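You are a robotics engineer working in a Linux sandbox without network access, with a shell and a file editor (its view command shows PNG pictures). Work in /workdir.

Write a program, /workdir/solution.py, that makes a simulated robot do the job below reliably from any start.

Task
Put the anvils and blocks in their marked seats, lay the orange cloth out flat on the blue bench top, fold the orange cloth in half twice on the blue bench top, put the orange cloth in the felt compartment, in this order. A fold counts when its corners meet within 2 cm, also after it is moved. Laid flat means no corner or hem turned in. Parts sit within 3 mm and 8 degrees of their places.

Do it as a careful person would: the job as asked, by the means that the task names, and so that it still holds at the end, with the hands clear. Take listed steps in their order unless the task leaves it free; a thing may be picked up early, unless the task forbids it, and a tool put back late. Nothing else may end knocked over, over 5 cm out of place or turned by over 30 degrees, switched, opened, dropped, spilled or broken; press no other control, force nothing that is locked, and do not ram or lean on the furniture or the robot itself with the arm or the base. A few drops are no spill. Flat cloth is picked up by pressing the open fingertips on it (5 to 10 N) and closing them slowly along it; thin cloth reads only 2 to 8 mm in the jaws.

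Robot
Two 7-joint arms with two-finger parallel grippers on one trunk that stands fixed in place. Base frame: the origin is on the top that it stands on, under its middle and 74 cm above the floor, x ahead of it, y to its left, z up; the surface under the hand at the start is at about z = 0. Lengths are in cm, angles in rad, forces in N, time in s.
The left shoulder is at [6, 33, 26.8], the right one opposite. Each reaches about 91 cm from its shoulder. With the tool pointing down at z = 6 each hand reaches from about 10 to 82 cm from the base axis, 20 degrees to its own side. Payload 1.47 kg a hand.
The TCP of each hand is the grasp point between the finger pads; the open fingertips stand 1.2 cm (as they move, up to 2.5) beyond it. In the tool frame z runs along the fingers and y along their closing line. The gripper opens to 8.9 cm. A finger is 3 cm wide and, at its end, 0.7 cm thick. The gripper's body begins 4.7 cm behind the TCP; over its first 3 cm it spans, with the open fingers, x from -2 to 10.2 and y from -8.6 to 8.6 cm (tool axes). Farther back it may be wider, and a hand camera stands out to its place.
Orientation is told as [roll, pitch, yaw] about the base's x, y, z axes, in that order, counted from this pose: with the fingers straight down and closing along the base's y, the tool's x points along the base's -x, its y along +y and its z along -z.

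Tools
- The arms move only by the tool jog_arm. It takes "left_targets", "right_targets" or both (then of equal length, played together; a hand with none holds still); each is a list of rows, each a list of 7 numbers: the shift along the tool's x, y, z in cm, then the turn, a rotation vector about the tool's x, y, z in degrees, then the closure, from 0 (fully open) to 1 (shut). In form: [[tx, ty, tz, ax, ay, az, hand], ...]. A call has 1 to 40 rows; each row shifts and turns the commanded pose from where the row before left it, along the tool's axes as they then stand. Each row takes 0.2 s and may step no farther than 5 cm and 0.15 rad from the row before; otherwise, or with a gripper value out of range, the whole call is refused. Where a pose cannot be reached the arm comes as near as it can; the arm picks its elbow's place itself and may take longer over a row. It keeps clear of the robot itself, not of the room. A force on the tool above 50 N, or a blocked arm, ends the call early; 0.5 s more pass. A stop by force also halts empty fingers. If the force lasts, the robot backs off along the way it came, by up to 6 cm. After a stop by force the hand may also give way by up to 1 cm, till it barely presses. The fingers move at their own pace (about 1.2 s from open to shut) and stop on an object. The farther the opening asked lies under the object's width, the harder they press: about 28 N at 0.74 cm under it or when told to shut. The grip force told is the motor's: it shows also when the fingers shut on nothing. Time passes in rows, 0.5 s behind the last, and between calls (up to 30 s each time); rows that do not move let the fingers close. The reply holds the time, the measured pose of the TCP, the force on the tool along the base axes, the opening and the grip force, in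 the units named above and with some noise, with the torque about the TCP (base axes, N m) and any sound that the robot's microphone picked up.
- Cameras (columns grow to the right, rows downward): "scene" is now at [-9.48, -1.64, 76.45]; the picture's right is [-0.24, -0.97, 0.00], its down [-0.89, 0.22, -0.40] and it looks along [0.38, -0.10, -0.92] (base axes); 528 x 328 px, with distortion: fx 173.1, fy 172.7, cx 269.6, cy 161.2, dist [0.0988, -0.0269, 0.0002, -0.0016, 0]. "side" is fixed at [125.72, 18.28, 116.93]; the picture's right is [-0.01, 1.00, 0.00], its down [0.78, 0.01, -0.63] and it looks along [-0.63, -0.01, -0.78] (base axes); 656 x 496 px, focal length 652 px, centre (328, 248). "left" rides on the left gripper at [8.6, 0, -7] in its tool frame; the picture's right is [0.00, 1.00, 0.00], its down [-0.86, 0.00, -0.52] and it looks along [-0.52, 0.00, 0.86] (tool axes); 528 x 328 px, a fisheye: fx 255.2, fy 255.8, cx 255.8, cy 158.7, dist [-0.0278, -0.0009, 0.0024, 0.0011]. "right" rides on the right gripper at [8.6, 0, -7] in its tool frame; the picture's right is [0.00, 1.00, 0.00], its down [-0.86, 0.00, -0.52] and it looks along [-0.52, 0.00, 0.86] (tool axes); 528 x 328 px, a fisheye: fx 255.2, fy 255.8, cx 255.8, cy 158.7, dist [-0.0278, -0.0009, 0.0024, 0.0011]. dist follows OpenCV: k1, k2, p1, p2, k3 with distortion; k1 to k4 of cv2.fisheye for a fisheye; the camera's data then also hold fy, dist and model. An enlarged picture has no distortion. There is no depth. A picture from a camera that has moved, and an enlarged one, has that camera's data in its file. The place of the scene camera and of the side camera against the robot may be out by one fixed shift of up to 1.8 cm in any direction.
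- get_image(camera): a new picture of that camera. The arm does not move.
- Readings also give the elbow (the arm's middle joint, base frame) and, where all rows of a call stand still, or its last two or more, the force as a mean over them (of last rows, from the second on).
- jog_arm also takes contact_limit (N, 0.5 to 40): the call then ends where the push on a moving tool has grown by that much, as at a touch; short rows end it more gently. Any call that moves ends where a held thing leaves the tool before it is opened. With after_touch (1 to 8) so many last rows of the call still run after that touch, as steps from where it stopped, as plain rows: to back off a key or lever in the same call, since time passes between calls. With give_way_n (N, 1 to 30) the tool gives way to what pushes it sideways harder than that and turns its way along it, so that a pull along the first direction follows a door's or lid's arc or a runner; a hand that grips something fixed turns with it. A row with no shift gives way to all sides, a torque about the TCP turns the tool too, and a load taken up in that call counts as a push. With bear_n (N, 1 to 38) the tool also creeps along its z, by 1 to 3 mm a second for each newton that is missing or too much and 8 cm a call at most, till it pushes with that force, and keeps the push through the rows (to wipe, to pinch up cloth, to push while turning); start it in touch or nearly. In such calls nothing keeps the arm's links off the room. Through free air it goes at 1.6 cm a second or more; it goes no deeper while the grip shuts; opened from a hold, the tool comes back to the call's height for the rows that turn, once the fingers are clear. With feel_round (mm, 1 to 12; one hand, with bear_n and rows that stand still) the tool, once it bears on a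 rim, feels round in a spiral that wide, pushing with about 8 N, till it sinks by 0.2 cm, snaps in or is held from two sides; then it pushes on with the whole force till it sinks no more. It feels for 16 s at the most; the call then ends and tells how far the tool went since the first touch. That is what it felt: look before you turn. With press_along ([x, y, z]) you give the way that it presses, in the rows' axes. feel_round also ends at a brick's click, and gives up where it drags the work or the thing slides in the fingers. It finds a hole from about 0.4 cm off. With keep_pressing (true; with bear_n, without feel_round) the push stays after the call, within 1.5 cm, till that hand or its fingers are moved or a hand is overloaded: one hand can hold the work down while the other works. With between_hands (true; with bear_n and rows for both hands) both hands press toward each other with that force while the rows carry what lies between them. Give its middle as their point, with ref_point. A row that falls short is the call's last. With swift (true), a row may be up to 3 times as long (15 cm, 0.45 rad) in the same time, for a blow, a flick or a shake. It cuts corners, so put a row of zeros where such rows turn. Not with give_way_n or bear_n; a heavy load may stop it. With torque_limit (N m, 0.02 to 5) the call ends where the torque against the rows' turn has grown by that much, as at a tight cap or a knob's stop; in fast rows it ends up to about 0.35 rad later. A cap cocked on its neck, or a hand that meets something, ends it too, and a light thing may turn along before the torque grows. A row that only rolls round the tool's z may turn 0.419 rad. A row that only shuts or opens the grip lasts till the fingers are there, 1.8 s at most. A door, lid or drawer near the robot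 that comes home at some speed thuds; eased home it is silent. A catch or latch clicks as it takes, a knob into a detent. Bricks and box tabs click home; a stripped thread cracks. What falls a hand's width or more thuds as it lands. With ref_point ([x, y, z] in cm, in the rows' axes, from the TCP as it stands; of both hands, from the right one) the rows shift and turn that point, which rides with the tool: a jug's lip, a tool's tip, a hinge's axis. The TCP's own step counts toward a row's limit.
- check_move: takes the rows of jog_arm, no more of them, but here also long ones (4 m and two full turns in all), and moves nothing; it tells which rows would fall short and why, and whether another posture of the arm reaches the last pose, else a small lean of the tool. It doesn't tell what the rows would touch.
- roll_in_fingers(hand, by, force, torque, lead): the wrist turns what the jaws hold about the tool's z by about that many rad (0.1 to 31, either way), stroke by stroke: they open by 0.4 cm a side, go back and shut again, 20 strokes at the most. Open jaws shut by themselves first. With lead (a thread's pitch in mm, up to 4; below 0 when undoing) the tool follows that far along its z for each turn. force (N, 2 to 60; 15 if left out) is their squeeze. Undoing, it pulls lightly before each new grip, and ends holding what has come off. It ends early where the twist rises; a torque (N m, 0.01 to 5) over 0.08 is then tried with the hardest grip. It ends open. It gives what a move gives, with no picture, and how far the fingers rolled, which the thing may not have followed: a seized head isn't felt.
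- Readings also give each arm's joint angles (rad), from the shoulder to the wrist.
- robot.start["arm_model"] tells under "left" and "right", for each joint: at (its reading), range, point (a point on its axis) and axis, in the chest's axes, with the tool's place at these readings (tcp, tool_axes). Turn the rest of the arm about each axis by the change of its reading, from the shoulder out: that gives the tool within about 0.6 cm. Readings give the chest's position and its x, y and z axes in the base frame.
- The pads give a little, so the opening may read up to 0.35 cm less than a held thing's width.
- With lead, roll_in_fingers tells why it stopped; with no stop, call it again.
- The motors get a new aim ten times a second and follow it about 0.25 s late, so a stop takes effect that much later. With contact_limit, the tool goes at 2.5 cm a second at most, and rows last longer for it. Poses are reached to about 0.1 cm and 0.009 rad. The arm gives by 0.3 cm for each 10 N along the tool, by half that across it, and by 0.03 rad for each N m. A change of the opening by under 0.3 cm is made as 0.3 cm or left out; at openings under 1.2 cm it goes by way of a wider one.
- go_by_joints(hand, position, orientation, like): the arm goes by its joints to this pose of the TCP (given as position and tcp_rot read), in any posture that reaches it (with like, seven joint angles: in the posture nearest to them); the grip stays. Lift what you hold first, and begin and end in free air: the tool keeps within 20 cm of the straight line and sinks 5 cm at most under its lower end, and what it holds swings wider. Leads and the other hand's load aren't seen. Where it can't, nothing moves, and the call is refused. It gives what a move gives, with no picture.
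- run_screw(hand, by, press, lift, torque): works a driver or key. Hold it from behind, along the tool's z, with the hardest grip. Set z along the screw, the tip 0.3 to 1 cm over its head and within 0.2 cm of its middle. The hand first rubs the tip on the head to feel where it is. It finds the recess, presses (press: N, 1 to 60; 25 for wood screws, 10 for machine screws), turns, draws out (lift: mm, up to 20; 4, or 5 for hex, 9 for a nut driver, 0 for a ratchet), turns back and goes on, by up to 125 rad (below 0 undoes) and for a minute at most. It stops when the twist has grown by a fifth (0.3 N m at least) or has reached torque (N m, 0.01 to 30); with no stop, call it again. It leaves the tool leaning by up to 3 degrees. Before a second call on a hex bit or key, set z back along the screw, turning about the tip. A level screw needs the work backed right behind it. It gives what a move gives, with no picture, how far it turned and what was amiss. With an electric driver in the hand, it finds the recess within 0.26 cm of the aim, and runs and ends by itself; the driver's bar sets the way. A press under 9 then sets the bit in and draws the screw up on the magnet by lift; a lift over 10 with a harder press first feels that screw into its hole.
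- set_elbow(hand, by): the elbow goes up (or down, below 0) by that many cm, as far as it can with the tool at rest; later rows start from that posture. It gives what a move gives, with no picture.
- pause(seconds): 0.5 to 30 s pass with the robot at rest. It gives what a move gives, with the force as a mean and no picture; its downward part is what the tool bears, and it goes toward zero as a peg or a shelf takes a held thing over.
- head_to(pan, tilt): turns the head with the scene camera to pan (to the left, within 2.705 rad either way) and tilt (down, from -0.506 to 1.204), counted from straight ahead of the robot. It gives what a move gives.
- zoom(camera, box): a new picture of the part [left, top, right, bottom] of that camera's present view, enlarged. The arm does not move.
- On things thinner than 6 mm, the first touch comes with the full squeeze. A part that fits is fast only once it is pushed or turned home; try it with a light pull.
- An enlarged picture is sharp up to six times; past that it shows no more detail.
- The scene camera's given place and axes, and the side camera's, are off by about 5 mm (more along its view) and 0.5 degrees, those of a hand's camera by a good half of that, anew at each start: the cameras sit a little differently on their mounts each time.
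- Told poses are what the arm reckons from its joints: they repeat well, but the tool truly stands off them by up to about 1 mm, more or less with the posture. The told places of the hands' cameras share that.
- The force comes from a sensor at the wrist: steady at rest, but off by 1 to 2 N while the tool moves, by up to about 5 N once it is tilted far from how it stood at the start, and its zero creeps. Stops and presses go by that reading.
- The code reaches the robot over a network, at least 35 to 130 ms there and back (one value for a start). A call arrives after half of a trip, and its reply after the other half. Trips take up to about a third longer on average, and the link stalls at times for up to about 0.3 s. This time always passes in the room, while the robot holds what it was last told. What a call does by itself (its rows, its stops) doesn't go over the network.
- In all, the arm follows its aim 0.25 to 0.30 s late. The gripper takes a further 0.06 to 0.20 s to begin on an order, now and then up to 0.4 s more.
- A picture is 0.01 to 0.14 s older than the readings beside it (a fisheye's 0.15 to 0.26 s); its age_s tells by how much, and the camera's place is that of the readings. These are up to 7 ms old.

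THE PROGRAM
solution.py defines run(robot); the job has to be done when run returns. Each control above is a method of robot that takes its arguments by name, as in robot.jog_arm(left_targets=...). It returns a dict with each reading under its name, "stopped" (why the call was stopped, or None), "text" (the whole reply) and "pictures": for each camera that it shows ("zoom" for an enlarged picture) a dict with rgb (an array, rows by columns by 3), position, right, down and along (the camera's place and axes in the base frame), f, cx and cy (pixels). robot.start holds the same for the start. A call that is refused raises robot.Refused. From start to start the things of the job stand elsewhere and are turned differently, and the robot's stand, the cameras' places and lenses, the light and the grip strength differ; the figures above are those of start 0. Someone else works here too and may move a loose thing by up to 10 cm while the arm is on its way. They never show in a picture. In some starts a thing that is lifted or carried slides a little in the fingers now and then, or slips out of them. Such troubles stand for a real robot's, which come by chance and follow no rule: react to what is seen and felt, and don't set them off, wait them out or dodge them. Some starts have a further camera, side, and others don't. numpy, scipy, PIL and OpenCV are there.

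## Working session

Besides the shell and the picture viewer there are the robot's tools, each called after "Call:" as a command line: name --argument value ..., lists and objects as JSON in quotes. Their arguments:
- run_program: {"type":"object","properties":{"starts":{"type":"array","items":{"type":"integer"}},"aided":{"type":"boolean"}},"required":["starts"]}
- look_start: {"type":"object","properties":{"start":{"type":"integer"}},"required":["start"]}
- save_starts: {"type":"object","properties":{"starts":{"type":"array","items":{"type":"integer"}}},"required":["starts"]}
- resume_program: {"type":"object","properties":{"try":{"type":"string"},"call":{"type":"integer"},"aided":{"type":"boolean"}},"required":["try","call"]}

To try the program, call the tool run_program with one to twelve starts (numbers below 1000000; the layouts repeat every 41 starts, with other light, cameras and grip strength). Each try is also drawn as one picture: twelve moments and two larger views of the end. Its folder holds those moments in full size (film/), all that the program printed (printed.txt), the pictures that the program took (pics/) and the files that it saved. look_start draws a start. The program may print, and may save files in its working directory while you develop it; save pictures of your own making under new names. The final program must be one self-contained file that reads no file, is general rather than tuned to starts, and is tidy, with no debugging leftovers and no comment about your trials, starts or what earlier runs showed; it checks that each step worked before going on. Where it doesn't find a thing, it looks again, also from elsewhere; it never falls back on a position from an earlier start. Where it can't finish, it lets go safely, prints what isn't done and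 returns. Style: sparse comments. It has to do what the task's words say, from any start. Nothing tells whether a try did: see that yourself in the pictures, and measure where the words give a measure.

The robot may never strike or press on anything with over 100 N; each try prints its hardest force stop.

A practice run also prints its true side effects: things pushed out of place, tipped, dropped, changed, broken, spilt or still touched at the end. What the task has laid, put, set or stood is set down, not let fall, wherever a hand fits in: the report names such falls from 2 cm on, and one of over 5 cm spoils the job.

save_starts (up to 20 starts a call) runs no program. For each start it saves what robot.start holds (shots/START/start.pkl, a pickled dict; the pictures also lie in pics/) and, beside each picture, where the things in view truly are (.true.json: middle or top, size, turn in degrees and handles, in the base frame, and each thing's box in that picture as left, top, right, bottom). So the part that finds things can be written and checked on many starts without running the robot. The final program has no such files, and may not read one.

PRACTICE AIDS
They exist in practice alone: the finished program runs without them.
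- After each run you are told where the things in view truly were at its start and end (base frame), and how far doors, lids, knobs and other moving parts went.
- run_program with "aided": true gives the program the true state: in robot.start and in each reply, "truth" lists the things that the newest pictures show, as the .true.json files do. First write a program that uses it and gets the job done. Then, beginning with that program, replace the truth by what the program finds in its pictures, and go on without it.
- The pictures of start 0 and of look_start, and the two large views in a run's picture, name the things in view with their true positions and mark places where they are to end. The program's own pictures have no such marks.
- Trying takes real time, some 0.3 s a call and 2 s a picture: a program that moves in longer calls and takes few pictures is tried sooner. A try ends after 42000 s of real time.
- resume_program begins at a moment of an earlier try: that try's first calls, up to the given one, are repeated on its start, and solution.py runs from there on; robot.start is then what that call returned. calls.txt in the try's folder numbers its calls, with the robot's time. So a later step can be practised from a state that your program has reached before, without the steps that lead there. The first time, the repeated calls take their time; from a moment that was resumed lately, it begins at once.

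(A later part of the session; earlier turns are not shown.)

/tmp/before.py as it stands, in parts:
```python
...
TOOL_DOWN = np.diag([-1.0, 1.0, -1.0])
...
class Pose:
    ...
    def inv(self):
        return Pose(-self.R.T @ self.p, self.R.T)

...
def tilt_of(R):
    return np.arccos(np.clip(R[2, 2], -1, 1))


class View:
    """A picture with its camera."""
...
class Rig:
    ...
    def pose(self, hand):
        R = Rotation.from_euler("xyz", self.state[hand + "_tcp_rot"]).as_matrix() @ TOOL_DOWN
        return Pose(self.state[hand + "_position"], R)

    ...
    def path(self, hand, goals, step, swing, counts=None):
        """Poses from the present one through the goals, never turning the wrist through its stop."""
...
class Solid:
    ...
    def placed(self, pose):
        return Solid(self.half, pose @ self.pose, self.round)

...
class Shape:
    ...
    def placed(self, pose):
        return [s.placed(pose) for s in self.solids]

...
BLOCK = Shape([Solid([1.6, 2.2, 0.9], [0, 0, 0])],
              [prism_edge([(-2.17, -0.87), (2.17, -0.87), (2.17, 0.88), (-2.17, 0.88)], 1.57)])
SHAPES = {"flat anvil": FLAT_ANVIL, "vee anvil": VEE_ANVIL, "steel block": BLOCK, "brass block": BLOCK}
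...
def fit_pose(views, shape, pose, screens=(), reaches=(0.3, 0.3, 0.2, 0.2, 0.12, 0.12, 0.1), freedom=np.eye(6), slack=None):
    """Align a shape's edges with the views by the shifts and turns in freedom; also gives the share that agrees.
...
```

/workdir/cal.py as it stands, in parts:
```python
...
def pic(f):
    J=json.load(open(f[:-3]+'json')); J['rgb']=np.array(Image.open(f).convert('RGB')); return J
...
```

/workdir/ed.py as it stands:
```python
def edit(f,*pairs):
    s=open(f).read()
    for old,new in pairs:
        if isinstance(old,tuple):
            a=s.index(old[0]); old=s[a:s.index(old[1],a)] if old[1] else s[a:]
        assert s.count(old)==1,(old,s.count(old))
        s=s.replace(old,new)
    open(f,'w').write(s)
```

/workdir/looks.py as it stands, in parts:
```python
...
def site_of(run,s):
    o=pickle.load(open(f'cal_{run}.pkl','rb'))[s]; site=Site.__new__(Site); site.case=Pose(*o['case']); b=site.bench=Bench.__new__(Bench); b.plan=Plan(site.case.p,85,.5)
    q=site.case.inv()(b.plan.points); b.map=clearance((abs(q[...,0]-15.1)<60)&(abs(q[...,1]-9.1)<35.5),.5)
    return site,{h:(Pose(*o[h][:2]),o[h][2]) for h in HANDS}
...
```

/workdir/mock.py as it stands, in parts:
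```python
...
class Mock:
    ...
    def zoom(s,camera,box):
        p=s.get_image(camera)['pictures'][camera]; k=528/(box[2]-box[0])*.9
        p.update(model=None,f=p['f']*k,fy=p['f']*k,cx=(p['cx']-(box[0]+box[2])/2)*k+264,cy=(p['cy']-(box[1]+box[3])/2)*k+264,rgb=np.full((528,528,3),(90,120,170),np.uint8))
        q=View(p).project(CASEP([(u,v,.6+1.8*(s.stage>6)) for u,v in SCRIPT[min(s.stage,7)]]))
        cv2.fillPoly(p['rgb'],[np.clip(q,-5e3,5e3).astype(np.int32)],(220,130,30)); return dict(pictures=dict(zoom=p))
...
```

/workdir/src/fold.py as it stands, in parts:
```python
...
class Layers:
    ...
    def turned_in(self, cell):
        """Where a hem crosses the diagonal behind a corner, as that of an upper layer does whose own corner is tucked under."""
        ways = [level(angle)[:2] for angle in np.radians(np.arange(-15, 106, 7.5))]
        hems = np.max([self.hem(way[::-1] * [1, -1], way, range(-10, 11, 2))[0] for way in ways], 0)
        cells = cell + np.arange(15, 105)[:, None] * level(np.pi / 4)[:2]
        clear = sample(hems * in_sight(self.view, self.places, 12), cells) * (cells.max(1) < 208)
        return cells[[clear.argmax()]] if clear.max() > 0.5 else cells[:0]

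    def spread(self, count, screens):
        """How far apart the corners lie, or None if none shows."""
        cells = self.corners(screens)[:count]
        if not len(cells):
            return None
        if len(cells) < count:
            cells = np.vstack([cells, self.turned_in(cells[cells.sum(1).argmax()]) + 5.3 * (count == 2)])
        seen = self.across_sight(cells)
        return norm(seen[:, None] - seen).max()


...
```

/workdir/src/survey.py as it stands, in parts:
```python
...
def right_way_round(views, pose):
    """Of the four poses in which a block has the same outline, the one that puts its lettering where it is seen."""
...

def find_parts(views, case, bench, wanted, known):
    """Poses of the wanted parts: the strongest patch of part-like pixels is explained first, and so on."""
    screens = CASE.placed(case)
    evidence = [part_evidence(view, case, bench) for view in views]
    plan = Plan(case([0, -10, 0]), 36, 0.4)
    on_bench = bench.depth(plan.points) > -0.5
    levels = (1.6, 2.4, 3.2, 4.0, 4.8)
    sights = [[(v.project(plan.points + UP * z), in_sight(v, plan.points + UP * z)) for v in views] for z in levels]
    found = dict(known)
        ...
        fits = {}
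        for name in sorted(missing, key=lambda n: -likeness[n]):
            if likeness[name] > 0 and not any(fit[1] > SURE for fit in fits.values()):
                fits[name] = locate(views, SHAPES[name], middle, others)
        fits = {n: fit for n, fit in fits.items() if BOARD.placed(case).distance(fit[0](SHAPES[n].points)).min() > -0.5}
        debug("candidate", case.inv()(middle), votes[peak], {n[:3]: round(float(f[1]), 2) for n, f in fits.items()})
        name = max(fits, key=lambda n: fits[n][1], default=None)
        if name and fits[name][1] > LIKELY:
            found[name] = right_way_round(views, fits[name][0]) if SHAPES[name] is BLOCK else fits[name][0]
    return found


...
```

```bash
cd /workdir; python - <<'EOF'
from ed import edit
edit('src/fold.py',('''        if len(cells) < count:
            cells = np.vstack([cells, self.turned_in(cells[cells.sum(1).argmax()]) + 5.3 * (count == 2)])
''','''        if len(cells) == 1 and count == 2:
            cells = np.vstack([cells, self.turned_in(cells[0])])
'''),
('''"""Where a hem crosses the diagonal behind a corner, as that of an upper layer does whose own corner is tucked under."""''',
 '''"""The cell just inside a hem that crosses the diagonal behind a corner, as it does where the upper corner is tucked under."""'''),
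('return cells[[clear.argmax()]] if','return cells[[clear.argmax()]] + 5.3 if'))
edit('src/survey.py',('''def find_parts(''','''def right_way_up(views, shape, pose, screens):
    """An anvil's table looks much the same from both sides: turn the pose over if the stem shows on its other side."""
    table, stem = shape.solids[:2]

    def stem_shows(option):
        return fit_pose(views, Shape([stem]), option, screens + [table.placed(option)], (0.2, 0.12), np.eye(6)[:3] * 0.05)[1]

    turned = pose @ Pose(2 * table.pose.p, TOOL_DOWN)
    debug("stem", stem_shows(pose), stem_shows(turned))
    return fit_pose(views, shape, turned, screens)[0] if stem_shows(turned) > stem_shows(pose) + 0.3 else pose


def find_parts('''),
('''            found[name] = right_way_round(views, fits[name][0]) if SHAPES[name] is BLOCK else fits[name][0]
''','''            shape, pose = SHAPES[name], fits[name][0]
            found[name] = right_way_round(views, pose) if shape is BLOCK else right_way_up(views, shape, pose, others)
'''))
EOF
cat > t64.py <<'EOF'
from looks import *
np.set_printoptions(precision=2,suppress=True)
LOG=[]
def debug(tag,*a):
    if tag=='stem': LOG.append(np.array(a))
def surveys(s):
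    F=sorted((int(os.path.basename(f).split('_')[0]),f) for f in glob.glob(f'runs/062_start{s}/pics/*zoom.png')); N=[n for n,f in F]; out=[];i=0
    while i<len(F)-8:
        if N[i]>12 and all(N[i+2*k+1]==N[i+2*k]+1 for k in range(4)) and all(json.load(open(f[:-3]+'json'))['position'][2]>28 for n,f in F[i:i+8]): out.append((s,N[i],[f for n,f in F[i:i+8]])); i+=8
        else: i+=1
    return out
def one(a):
    s,n,F=a; site,C=site_of('062',s); V=[View(pic(f),C['right'][0],(),C['right'][1]) for f in F]; LOG.clear()
    P=find_parts(V,site.case,site.bench,['flat anvil','vee anvil','steel block','brass block'],{})
    return s,n,*[(k[:3],site.case.inv()(p.p),round(np.degrees(tilt_of(p.R))),l) for (k,p),l in zip([x for x in P.items() if 'anvil' in x[0]],LOG)]
from multiprocessing import Pool
J=sum((surveys(s) for s in sys.argv[1:]),[])
with Pool(2) as p:
    for r in p.imap(one,J): print(*r,flush=True)
EOF
time python t64.py 34 30 31 32 33 35 36 37 40 906 | sed 's/array//g'
```

```text
multiprocessing.pool.RemoteTraceback: 
"""
Traceback (most recent call last):
  File "/workdir/t64.py", line 14, in one
    P=find_parts(V,site.case,site.bench,['flat anvil','vee anvil','steel block','brass block'],{})
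  File "/workdir/src/survey.py", line 223, in find_parts
    debug("candidate", case.inv()(middle), votes[peak], {n[:3]: round(float(f[1]), 2) for n, f in fits.items()})
    ^^^^^
NameError: name 'debug' is not defined
"""

The above exception was the direct cause of the following exception:

Traceback (most recent call last):
  File "/workdir/t64.py", line 19, in <module>
    for r in p.imap(one,J): print(*r,flush=True)
             ~~~~~~^^^^^^^
NameError: name 'debug' is not defined

real	0m2.629s
user	0m4.245s
sys	0m0.316s
```

```bash
cd /workdir; ls; cat t64.py; wc -l src/*.py
```

```text
__pycache__
a.txt
args.txt
b.txt
build.sh
bx.sh
cal.pkl
cal.py
cal_062.pkl
callat.py
crop.py
det.pkl
det.py
dev.py
ed.py
exps.py
f0.py
f1.py
f2.py
f3.py
f4.py
final.py
final_v14.py
fronts.pkl
helds.py
ins.py
ins2.py
lk2.py
looks.py
mock.py
mock4.py
mock5.py
mont.py
moved.py
pics
pin.py
queue.txt
runs
seq.py
sheet.py
sheet2.py
shots
solution.py
src
start0
t1.py
t10.py
t11.py
t12.py
t13.py
t14.py
t15.py
t16.py
t17.py
t17b.py
t18.py
t19.py
t2.py
t20.py
t21.py
t22.py
t23.py
t24.py
t24b.py
t25.py
t26.py
t27.py
t28.py
t29.py
t3.py
t30.py
t31.py
t32.py
t33.py
t34.py
t35.py
t36.py
t37.py
t38.py
t39.py
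t4.py
t40.py
t41.py
t42.py
t43.py
t44.py
t45.py
t46.py
t47.py
t48.py
t49.py
t5.py
t50.py
t51.py
t52.py
t53.py
t54.py
t55.py
t56.py
t57.py
t58.py
t59.py
t6.py
t60.py
t61.py
t62.py
t63.py
t64.py
t7.py
t8.py
t9.py
tab.py
tops.py
truths.py
unused.py
from looks import *
np.set_printoptions(precision=2,suppress=True)
LOG=[]
def debug(tag,*a):
    if tag=='stem': LOG.append(np.array(a))
def surveys(s):
    F=sorted((int(os.path.basename(f).split('_')[0]),f) for f in glob.glob(f'runs/062_start{s}/pics/*zoom.png')); N=[n for n,f in F]; out=[];i=0
    while i<len(F)-8:
        if N[i]>12 and all(N[i+2*k+1]==N[i+2*k]+1 for k in range(4)) and all(json.load(open(f[:-3]+'json'))['position'][2]>28 for n,f in F[i:i+8]): out.append((s,N[i],[f for n,f in F[i:i+8]])); i+=8
        else: i+=1
    return out
def one(a):
    s,n,F=a; site,C=site_of('062',s); V=[View(pic(f),C['right'][0],(),C['right'][1]) for f in F]; LOG.clear()
    P=find_parts(V,site.case,site.bench,['flat anvil','vee anvil','steel block','brass block'],{})
    return s,n,*[(k[:3],site.case.inv()(p.p),round(np.degrees(tilt_of(p.R))),l) for (k,p),l in zip([x for x in P.items() if 'anvil' in x[0]],LOG)]
from multiprocessing import Pool
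J=sum((surveys(s) for s in sys.argv[1:]),[])
with Pool(2) as p:
    for r in p.imap(one,J): print(*r,flush=True)
    43 src/_x.py
   316 src/base.py
   417 src/cloth.py
   102 src/devhooks.py
    44 src/exp1.py
    26 src/exp10.py
    30 src/exp11.py
   137 src/exp12.py
    21 src/exp2.py
    17 src/exp3.py
   132 src/exp4.py
    59 src/exp5.py
    50 src/exp6.py
    23 src/exp7.py
    49 src/exp8.py
    15 src/exp9.py
   395 src/fold.py
    13 src/known.py
    33 src/main.py
   346 src/parts.py
    26 src/run_all.py
    34 src/run_cloth.py
    11 src/run_lite.py
    10 src/run_parts.py
    46 src/run_res.py
   168 src/shapes.py
   174 src/spread.py
   296 src/survey.py
   189 src/vision.py
  3222 total
```

```bash
cd /workdir; cat src/survey.py
```

```text
CLOTH_HUE = 28


class Plan:
    """A square grid over the bench, as seen from above."""

    def __init__(self, middle, half, cell):
        self.corner, self.cell = np.asarray(middle[:2], float) - half, cell
        xy = self.corner + pixel_grid([int(2 * half / cell) + 1] * 2) * cell
        self.points = np.dstack([xy, np.zeros(xy.shape[:2])])

    def cells(self, points):
        return (np.asarray(points)[..., :2] - self.corner) / self.cell

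    def places(self, cells):
        return np.insert(self.corner + np.asarray(cells, float) * self.cell, 2, 0, -1)

    def paint(self, view, image, z=0.0):
        """The image laid on the level z, and which cells it covers."""
        points = self.points + UP * z
        seen = in_sight(view, points)
        return sample(image.astype(np.float32), view.project(points)) * seen, seen


def clearance(mask, cell):
    """How far each cell lies inside the mask; negative outside it."""
    return np.float32(ndimage.distance_transform_edt(mask) - ndimage.distance_transform_edt(~mask)) * cell


def unclipped(rgb):
    """Hue, saturation and brightness, with the red restored where overexposure may have turned orange into yellow."""
    hue, saturation, value = colours(rgb)
    gain = np.where((value > 0.97) & (hue > CLOTH_HUE) & (hue < 62), hue / CLOTH_HUE, 1)
    return np.array([hue / gain, saturation * gain / (1 + saturation * (gain - 1)), value])


def is_orange(rgb):
    hue, saturation, value = unclipped(rgb)
    return ((hue < 42) | (hue > 345)) & (saturation > 0.3) & (value > 0.06)


class Bench:
    """The blue top as far as the views show it, with the case and the cloth on it but without the robot's feet."""

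    def __init__(self, views, case):
        self.plan = plan = Plan(case.p, 85, 0.5)
        top, seen = 0, 0
        for view in views:
            hue, saturation, _ = colours(view.rgb)
            blue = (hue > 185) & (hue < 245) & (saturation > 0.11)
            painted, covered = plan.paint(view, blue | (is_orange(view.rgb) & (saturation > 0.45)))
            weight = (view.f[0] / norm(plan.points - view.pose.p)) ** 2
            top, seen = top + painted * weight, seen + covered * weight
        board = BOARD.placed(case).distance(plan.points) < 2.5
        pieces = ndimage.label(ndimage.binary_opening((top > 0.5 * seen) | board, iterations=2))[0]
        top = pieces == np.bincount(pieces[board]).argmax()
        self.map = clearance(clearance(top, plan.cell) > -4, plan.cell) - 4

    def depth(self, points):
        return sample(self.map, self.plan.cells(points))


def part_evidence(view, case, bench):
    """The pixels that are grey, black or yellow, unlike the bench, the wood and the felt."""
    hue, _, value = colours(view.rgb)
    red, green, blue = np.moveaxis(blur(view.rgb, 0.8) + 6, -1, 0)
    warmth = (red - blue) / (red + blue)
    pixels = pixel_grid(view.size)
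    on_top = case.inv()(view.on_level(pixels, CASE_TOP))
    label = (np.abs(on_top[..., 1] - LABELS[0, 1]) < 0.65) & (np.abs(on_top[..., 0]) < 10.2)
    ground = view.on_level(pixels, 0)
    on_bench = bench.depth(ground) > 0.5
    if on_bench.mean() < 0.02:
        return np.zeros(view.rgb.shape, np.float32)
    cool, light = min(np.percentile(warmth[on_bench], 20), -0.12), np.median(value[on_bench])
    plain = green < 1.08 * np.maximum(red, blue)
    dark = plain & (value < 0.55 * light) & (np.abs(warmth) < 0.13)
    grey = plain & ~dark & (warmth > 0.4 * cool) & (warmth < 0.09)
    gold = np.minimum(red, green) - blue
    wood = (BOARD.placed(case).distance(ground) < 0.1) & (hue > 25) & (hue < 65)
    yellow = (hue > 34) & (hue < 70) & (gold > (1.4 * np.percentile(gold[wood], 80) if wood.sum() > 3000 else 60))
    fair = ~label & ~hidden([*view.fingers, *ROBOT_FEET], view.pose.p, ground[::2, ::2], 0.2).repeat(2, 0).repeat(2, 1)
    return np.dstack([grey * np.where(on_bench, 1, 0.3), dark, yellow]).astype(np.float32) * fair[..., None]


def edge_responses(view, middle, scale, half):
    """A patch round middle at scale pixels per cm: its axes, and how strongly edges of 8 directions show in it."""
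    sight = unit(middle - view.pose.p)
    right = unit(np.cross(view.pose.R[:, 1], sight))
    axes = np.array([right, np.cross(sight, right)])
    places = middle + (pixel_grid([2 * half + 1] * 2) - half) @ axes / scale
    shrink = view.f[0] / norm(middle - view.pose.p) / scale
    tone = sample(np.sqrt(blur(view.rgb, max(0.6, 0.5 * shrink)) + 8), view.project(places))
    gx, gy = (cv2.Scharr(tone, -1, *d) / 32 for d in ((1, 0), (0, 1)))
    xx, yy, xy = (gx * gx).sum(-1), (gy * gy).sum(-1), (gx * gy).sum(-1)
    strength, angle = np.sqrt(xx + yy), 0.5 * np.arctan2(2 * xy, xx - yy)
    across = np.dstack([np.cos(angle), np.sin(angle)]) * 1.5
    beside = [sample(strength, pixel_grid(strength.shape) + s * across) for s in (1, -1)]
    crest = np.clip((strength - 0.5 * (beside[0] + beside[1])) / 0.25, 0, 1) * (strength > np.maximum(*beside))
    maps = np.array([blur(cv2.dilate(np.float32(crest * np.cos(angle - k * np.pi / 8) ** 10), np.ones((2, 2))), 0.8)
                     for k in range(8)])
    return axes, (maps - 0.7 * blur(maps.mean(0), 3)) * in_sight(view, places)


def search_poses(views, shape, rotations, middle, span, screens, keep):
    """The best poses, among these rotations and shifts of up to span from middle."""
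    scale = 8.0
    reach = int(span * 1.8 * scale)
    half = reach + int(3.4 * scale)
    steps = np.arange(-span, span + 0.01, 0.16)
    shifts = np.stack(np.meshgrid(steps, steps, steps), -1).reshape(-1, 3)
    shifts = shifts[np.min([s.distance(middle + shifts) for s in screens] + [middle[2] + shifts[:, 2]], 0) > -0.5]
    patches = []
    for view in views:
        axes, maps = edge_responses(view, middle, scale, half)
        rays = middle + shifts - view.pose.p
        flat = (rays @ axes.T) * (norm(middle - view.pose.p) ** 2 / (rays @ (middle - view.pose.p)))[:, None]
        column, row = np.clip(np.round(flat * scale).astype(int) + reach, 0, 2 * reach).T
        windows = np.lib.stride_tricks.sliding_window_view(maps, (2 * reach + 1,) * 2, (1, 2))
        patches.append((view.pose.p, axes, windows, row * (2 * reach + 1) + column))
    results = []
    for R in rotations:
        total, count = np.zeros(len(shifts), np.float32), 0
        for eye, axes, windows, index in patches:
            points, tangents = shape.outline((eye - middle) @ R)
            rays = points @ R.T + middle - eye
            flat = (rays @ axes.T) * (norm(middle - eye) ** 2 / (rays @ (middle - eye)))[:, None]
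            column, row = (np.round(flat * scale).astype(int) + half - reach).T
            direction = np.round((heading(axes @ R @ tangents.T) + np.pi / 2) * 8 / np.pi).astype(int) % 8
            total += windows[direction, row, column].sum(0).ravel()[index]
            count += len(points) + 25
        total[middle[2] + shifts[:, 2] + (shape.points @ R[2]).min() < -0.4] = -1
        best = total.argmax()
        results.append((total[best] / count, Pose(middle + shifts[best], R)))
    return [pose for _, pose in sorted(results, key=lambda r: -r[0])[:keep]]


def locate(views, shape, middle, screens):
    """The pose in which a shape lies near middle, whichever way up, and how well the views agree with it."""
    views = [v for v in views if in_sight(v, middle, 10)]
    distinct = []
    for view in sorted(views, key=lambda v: -v.f[0] * in_sight(v, middle + VEE_BODY.points * 1.5).mean() ** 4):
        if all(norm(view.pose.p - other.pose.p) > 3 for other in distinct):
            distinct.append(view)
    if len(distinct) < 2:
        return Pose(middle), 0.0
    if shape is BLOCK:
        rotations = [tilt @ spin for tilt in tilts(11, 34) for spin in spins(20)]
        rotations += [spin @ turn(axis * np.pi / 2) for axis in np.eye(3)[:2] for spin in spins(20)]
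        guesses = search_poses(distinct, shape, rotations, middle, 1.9, screens, 12)
    else:
        guesses = search_poses(distinct, VEE_BODY if shape is VEE_ANVIL else shape, tilts(11.25), middle, 1.9, screens, 10)
    if shape is VEE_ANVIL:
        guesses = [search_poses(distinct, shape, [g.R @ spin for spin in spins(14)], g.p, 0.4, screens, 1)[0] for g in guesses]
        guesses += search_poses(distinct, shape, [t @ spin for t in tilts(11, 12) for spin in spins(14)], middle, 1.9, screens, 4)
    fits = [fit_pose(distinct, shape, guess, screens, (0.3, 0.2, 0.2, 0.12)) for guess in guesses]
    return fit_pose(distinct, shape, max(fits, key=lambda fit: fit[1])[0], screens)


def silhouette(view, shape, pose):
    mask = np.zeros(view.rgb.shape[:2], np.uint8)
    corners = cv2.convexHull(np.clip(view.project(pose(shape.points * 1.1)), -3e3, 3e3).astype(np.int32))
    return cv2.fillConvexPoly(mask, corners, 1) > 0


def right_way_round(views, pose):
    """Of the four poses in which a block has the same outline, the one that puts its lettering where it is seen."""
    def lettering(option):
        points = option(np.dstack([*np.meshgrid(np.linspace(-1.15, 1.15, 47), np.linspace(-1.8, -1.1, 15)), np.full((15, 47), 0.9)]))
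        patches = [np.log(sample(v.rgb, v.project(points)).mean(-1) + 10) for v in views
                   if in_sight(v, points).all() and unit(v.pose.p - option.p) @ option.R[:, 2] > 0.3]
        return np.mean([np.abs(blur(p, 1) - blur(p, 6)).mean() for p in patches] or 0.028)

    return max((Pose(pose.p, pose.R * signs) for signs in ([1, 1, 1], [-1, -1, 1], [1, -1, -1], [-1, 1, -1])), key=lettering)


def right_way_up(views, shape, pose, screens):
    """An anvil's table looks much the same from both sides: turn the pose over if the stem shows on its other side."""
    table, stem = shape.solids[:2]

    def stem_shows(option):
        return fit_pose(views, Shape([stem]), option, screens + [table.placed(option)], (0.2, 0.12), np.eye(6)[:3] * 0.05)[1]

    turned = pose @ Pose(2 * table.pose.p, TOOL_DOWN)
    debug("stem", stem_shows(pose), stem_shows(turned))
    return fit_pose(views, shape, turned, screens)[0] if stem_shows(turned) > stem_shows(pose) + 0.3 else pose


def find_parts(views, case, bench, wanted, known):
    """Poses of the wanted parts: the strongest patch of part-like pixels is explained first, and so on."""
    screens = CASE.placed(case)
    evidence = [part_evidence(view, case, bench) for view in views]
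    plan = Plan(case([0, -10, 0]), 36, 0.4)
    on_bench = bench.depth(plan.points) > -0.5
    levels = (1.6, 2.4, 3.2, 4.0, 4.8)
    sights = [[(v.project(plan.points + UP * z), in_sight(v, plan.points + UP * z)) for v in views] for z in levels]
    found = dict(known)
    for _ in range(len(wanted) + 5):
        missing = [name for name in wanted if name not in found]
        if not missing:
            break
        for view, image in zip(views, evidence):
            for name, pose in found.items():
                image[silhouette(view, SHAPES[name], pose)] = 0
        votes = np.array([blur(sum(sample(image, pixels) * seen[..., None] for image, (pixels, seen) in zip(evidence, row))
                               / np.maximum(sum(seen for _, seen in row), 0.6 * len(views))[..., None], 1.8) for row in sights])
        peak = np.unravel_index((votes.sum(-1) * on_bench).argmax(), votes.shape[:3])
        grey, dark, yellow = votes[peak]
        if grey + dark + yellow < 0.12:
            break
        middle = at_height(plan.points[peak[1:]], np.clip(levels[peak[0]] - 0.5, 2.2, 3.4))
        on_bench &= norm(plan.points - at_height(middle, 0)) > 1.8
        likeness = {"brass block": 2 * yellow - 0.1, "vee anvil": 2 * dark + 0.2 * grey - yellow,
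                    "steel block": grey - yellow, "flat anvil": grey + 0.3 * dark - yellow}
        others = screens + [s for name, pose in found.items() for s in SHAPES[name].placed(pose)]
        fits = {}
        for name in sorted(missing, key=lambda n: -likeness[n]):
            if likeness[name] > 0 and not any(fit[1] > SURE for fit in fits.values()):
                fits[name] = locate(views, SHAPES[name], middle, others)
        fits = {n: fit for n, fit in fits.items() if BOARD.placed(case).distance(fit[0](SHAPES[n].points)).min() > -0.5}
        debug("candidate", case.inv()(middle), votes[peak], {n[:3]: round(float(f[1]), 2) for n, f in fits.items()})
        name = max(fits, key=lambda n: fits[n][1], default=None)
        if name and fits[name][1] > LIKELY:
            shape, pose = SHAPES[name], fits[name][0]
            found[name] = right_way_round(views, pose) if shape is BLOCK else right_way_up(views, shape, pose, others)
    return found


class Site:
    """The case and the bench round it, as the hand cameras have measured them."""

    def __init__(self, rig):
        self.rig = rig
        self.case = self.spot_case()
        self.views = self.measure("left", self.views_of_case)
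        self.bench = Bench(self.views, self.case)

    def spot_case(self):
        rig, spots = self.rig, [np.array([32.0, y, 0]) for y in (0, 25, -15)]
        for pan in (None, -0.7, 0.0, 0.7):
            if pan is not None:
                rig.note(rig.robot.head_to(pan=pan, tilt=1.1))
            felt = find_felt(rig.picture("scene"))
            if felt is not None:
                spots.insert(0, felt)
                break
        rig.park("right")
        for spot in spots:
            for swing in (1.0, 2.2):
                rig.travel("left", camera_pose(spot, 40, heading(spot - rig.shoulder["left"]) + swing, 0.35))
                case = rough_case(rig.close_up("left", spot, 24))
                if case:
                    return case
        raise Trouble("the anvil case was not found")

    def refit(self, hand, views):
        """Take the camera's calibration and the case's place from the views, if they show enough of the case."""
        for guess in (self.case, rough_case(views[0])):
            mount, case, agreement = calibrate(views, guess or self.case)
            debug("calibrated", hand, mount.p, np.degrees(rotvec(mount.R)), case.p, np.degrees(heading(case.R[:, 0])), agreement)
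            if agreement > 0.4:
                gain = white_balance(views, case)
                self.rig.mount[hand], self.rig.gain[hand], self.case = mount, self.rig.gain[hand] * gain, case
                for view in views:
                    view.tint(gain)
                return True
            for view in views:
                view.pose = view.told @ self.rig.mount[hand]
        return False

    def measure(self, hand, take_views):
        for turned in (0.0, 0.25, -0.25):
            views = take_views(turned)
            if self.refit(hand, views):
                return views
        raise Trouble(f"the {hand} camera could not be calibrated")

    def views_of_case(self, turned=0.0):
        self.rig.park("right")
        views = []
        for yaw in np.radians([-45, 60, 180]) + heading(self.case.R[:, 0]) + turned:
            self.rig.travel("left", camera_pose(self.case([0, -5, 3]), 34, yaw, 0.42), FULL_OPEN)
            views.append(self.rig.close_up("left", self.case([0, -3, 3]), 17))
        return views

    def views_of_parts(self, turned=0.0, middle=None):
        self.rig.park("left")
        middle = self.case([1, -12, 2]) if middle is None else middle
        views = []
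        for yaw, slant in np.radians([(-90, 8), (-175, 32), (-270, 32), (-335, 28)]):
            yaw += heading(self.case.R[:, 0]) + turned
            self.rig.travel("right", camera_pose(middle - 3 * self.case.R[:, 1] + 4 * level(yaw), 38, yaw, slant), FULL_OPEN)
            views += [self.rig.close_up("right", middle, 25), self.rig.close_up("right", middle - 4 * self.case.R[:, 1], 15)]
        return views
```

```bash
cd /workdir; sed -i "s/^def surveys/find_parts.__globals__['debug']=debug\ndef surveys/" t64.py; time timeout 560 python t64.py 34 30 31 2>&1 | tail -30
```

```text
34 18 ('fla', array([ 12.23, -18.51,   2.98]), 6, array([0.  , 0.04])) ('vee', array([ -3.55, -18.11,   4.46]), 179, array([0.  , 0.43]))
34 45 ('vee', array([ -3.49, -18.1 ,   4.52]), 177, array([0.  , 0.41])) ('fla', array([  5.87, -18.12,   3.79]), 134, array([0.56, 0.33]))
34 60 ('vee', array([ -3.54, -18.08,   4.47]), 178, array([0.  , 0.42]))
34 119 ('vee', array([ -2.62, -10.46,   5.32]), 178, array([0.  , 0.35]))
34 152 ('fla', array([  5.52, -18.76,   2.86]), 178, array([0.  , 0.65])) ('vee', array([ -2.52, -10.45,   5.27]), 179, array([0.  , 0.35]))
34 181 ('fla', array([ -7.85, -10.45,   5.81]), 178, array([0.  , 0.67])) ('vee', array([ -2.45, -10.48,   5.32]), 176, array([0.  , 0.37]))
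30 18 ('vee', array([ -3.51, -18.14,   4.59]), 178, array([0.  , 0.36])) ('fla', array([ 10.09, -23.13,   1.65]), 68, array([0.53, 0.1 ]))
31 18 ('fla', array([ 12.19, -19.01,   2.98]), 7, array([0.39, 0.05])) ('vee', array([ -3.48, -18.12,   4.61]), 177, array([0.  , 0.34]))
real	0m29.216s
user	0m56.424s
sys	0m0.587s
```

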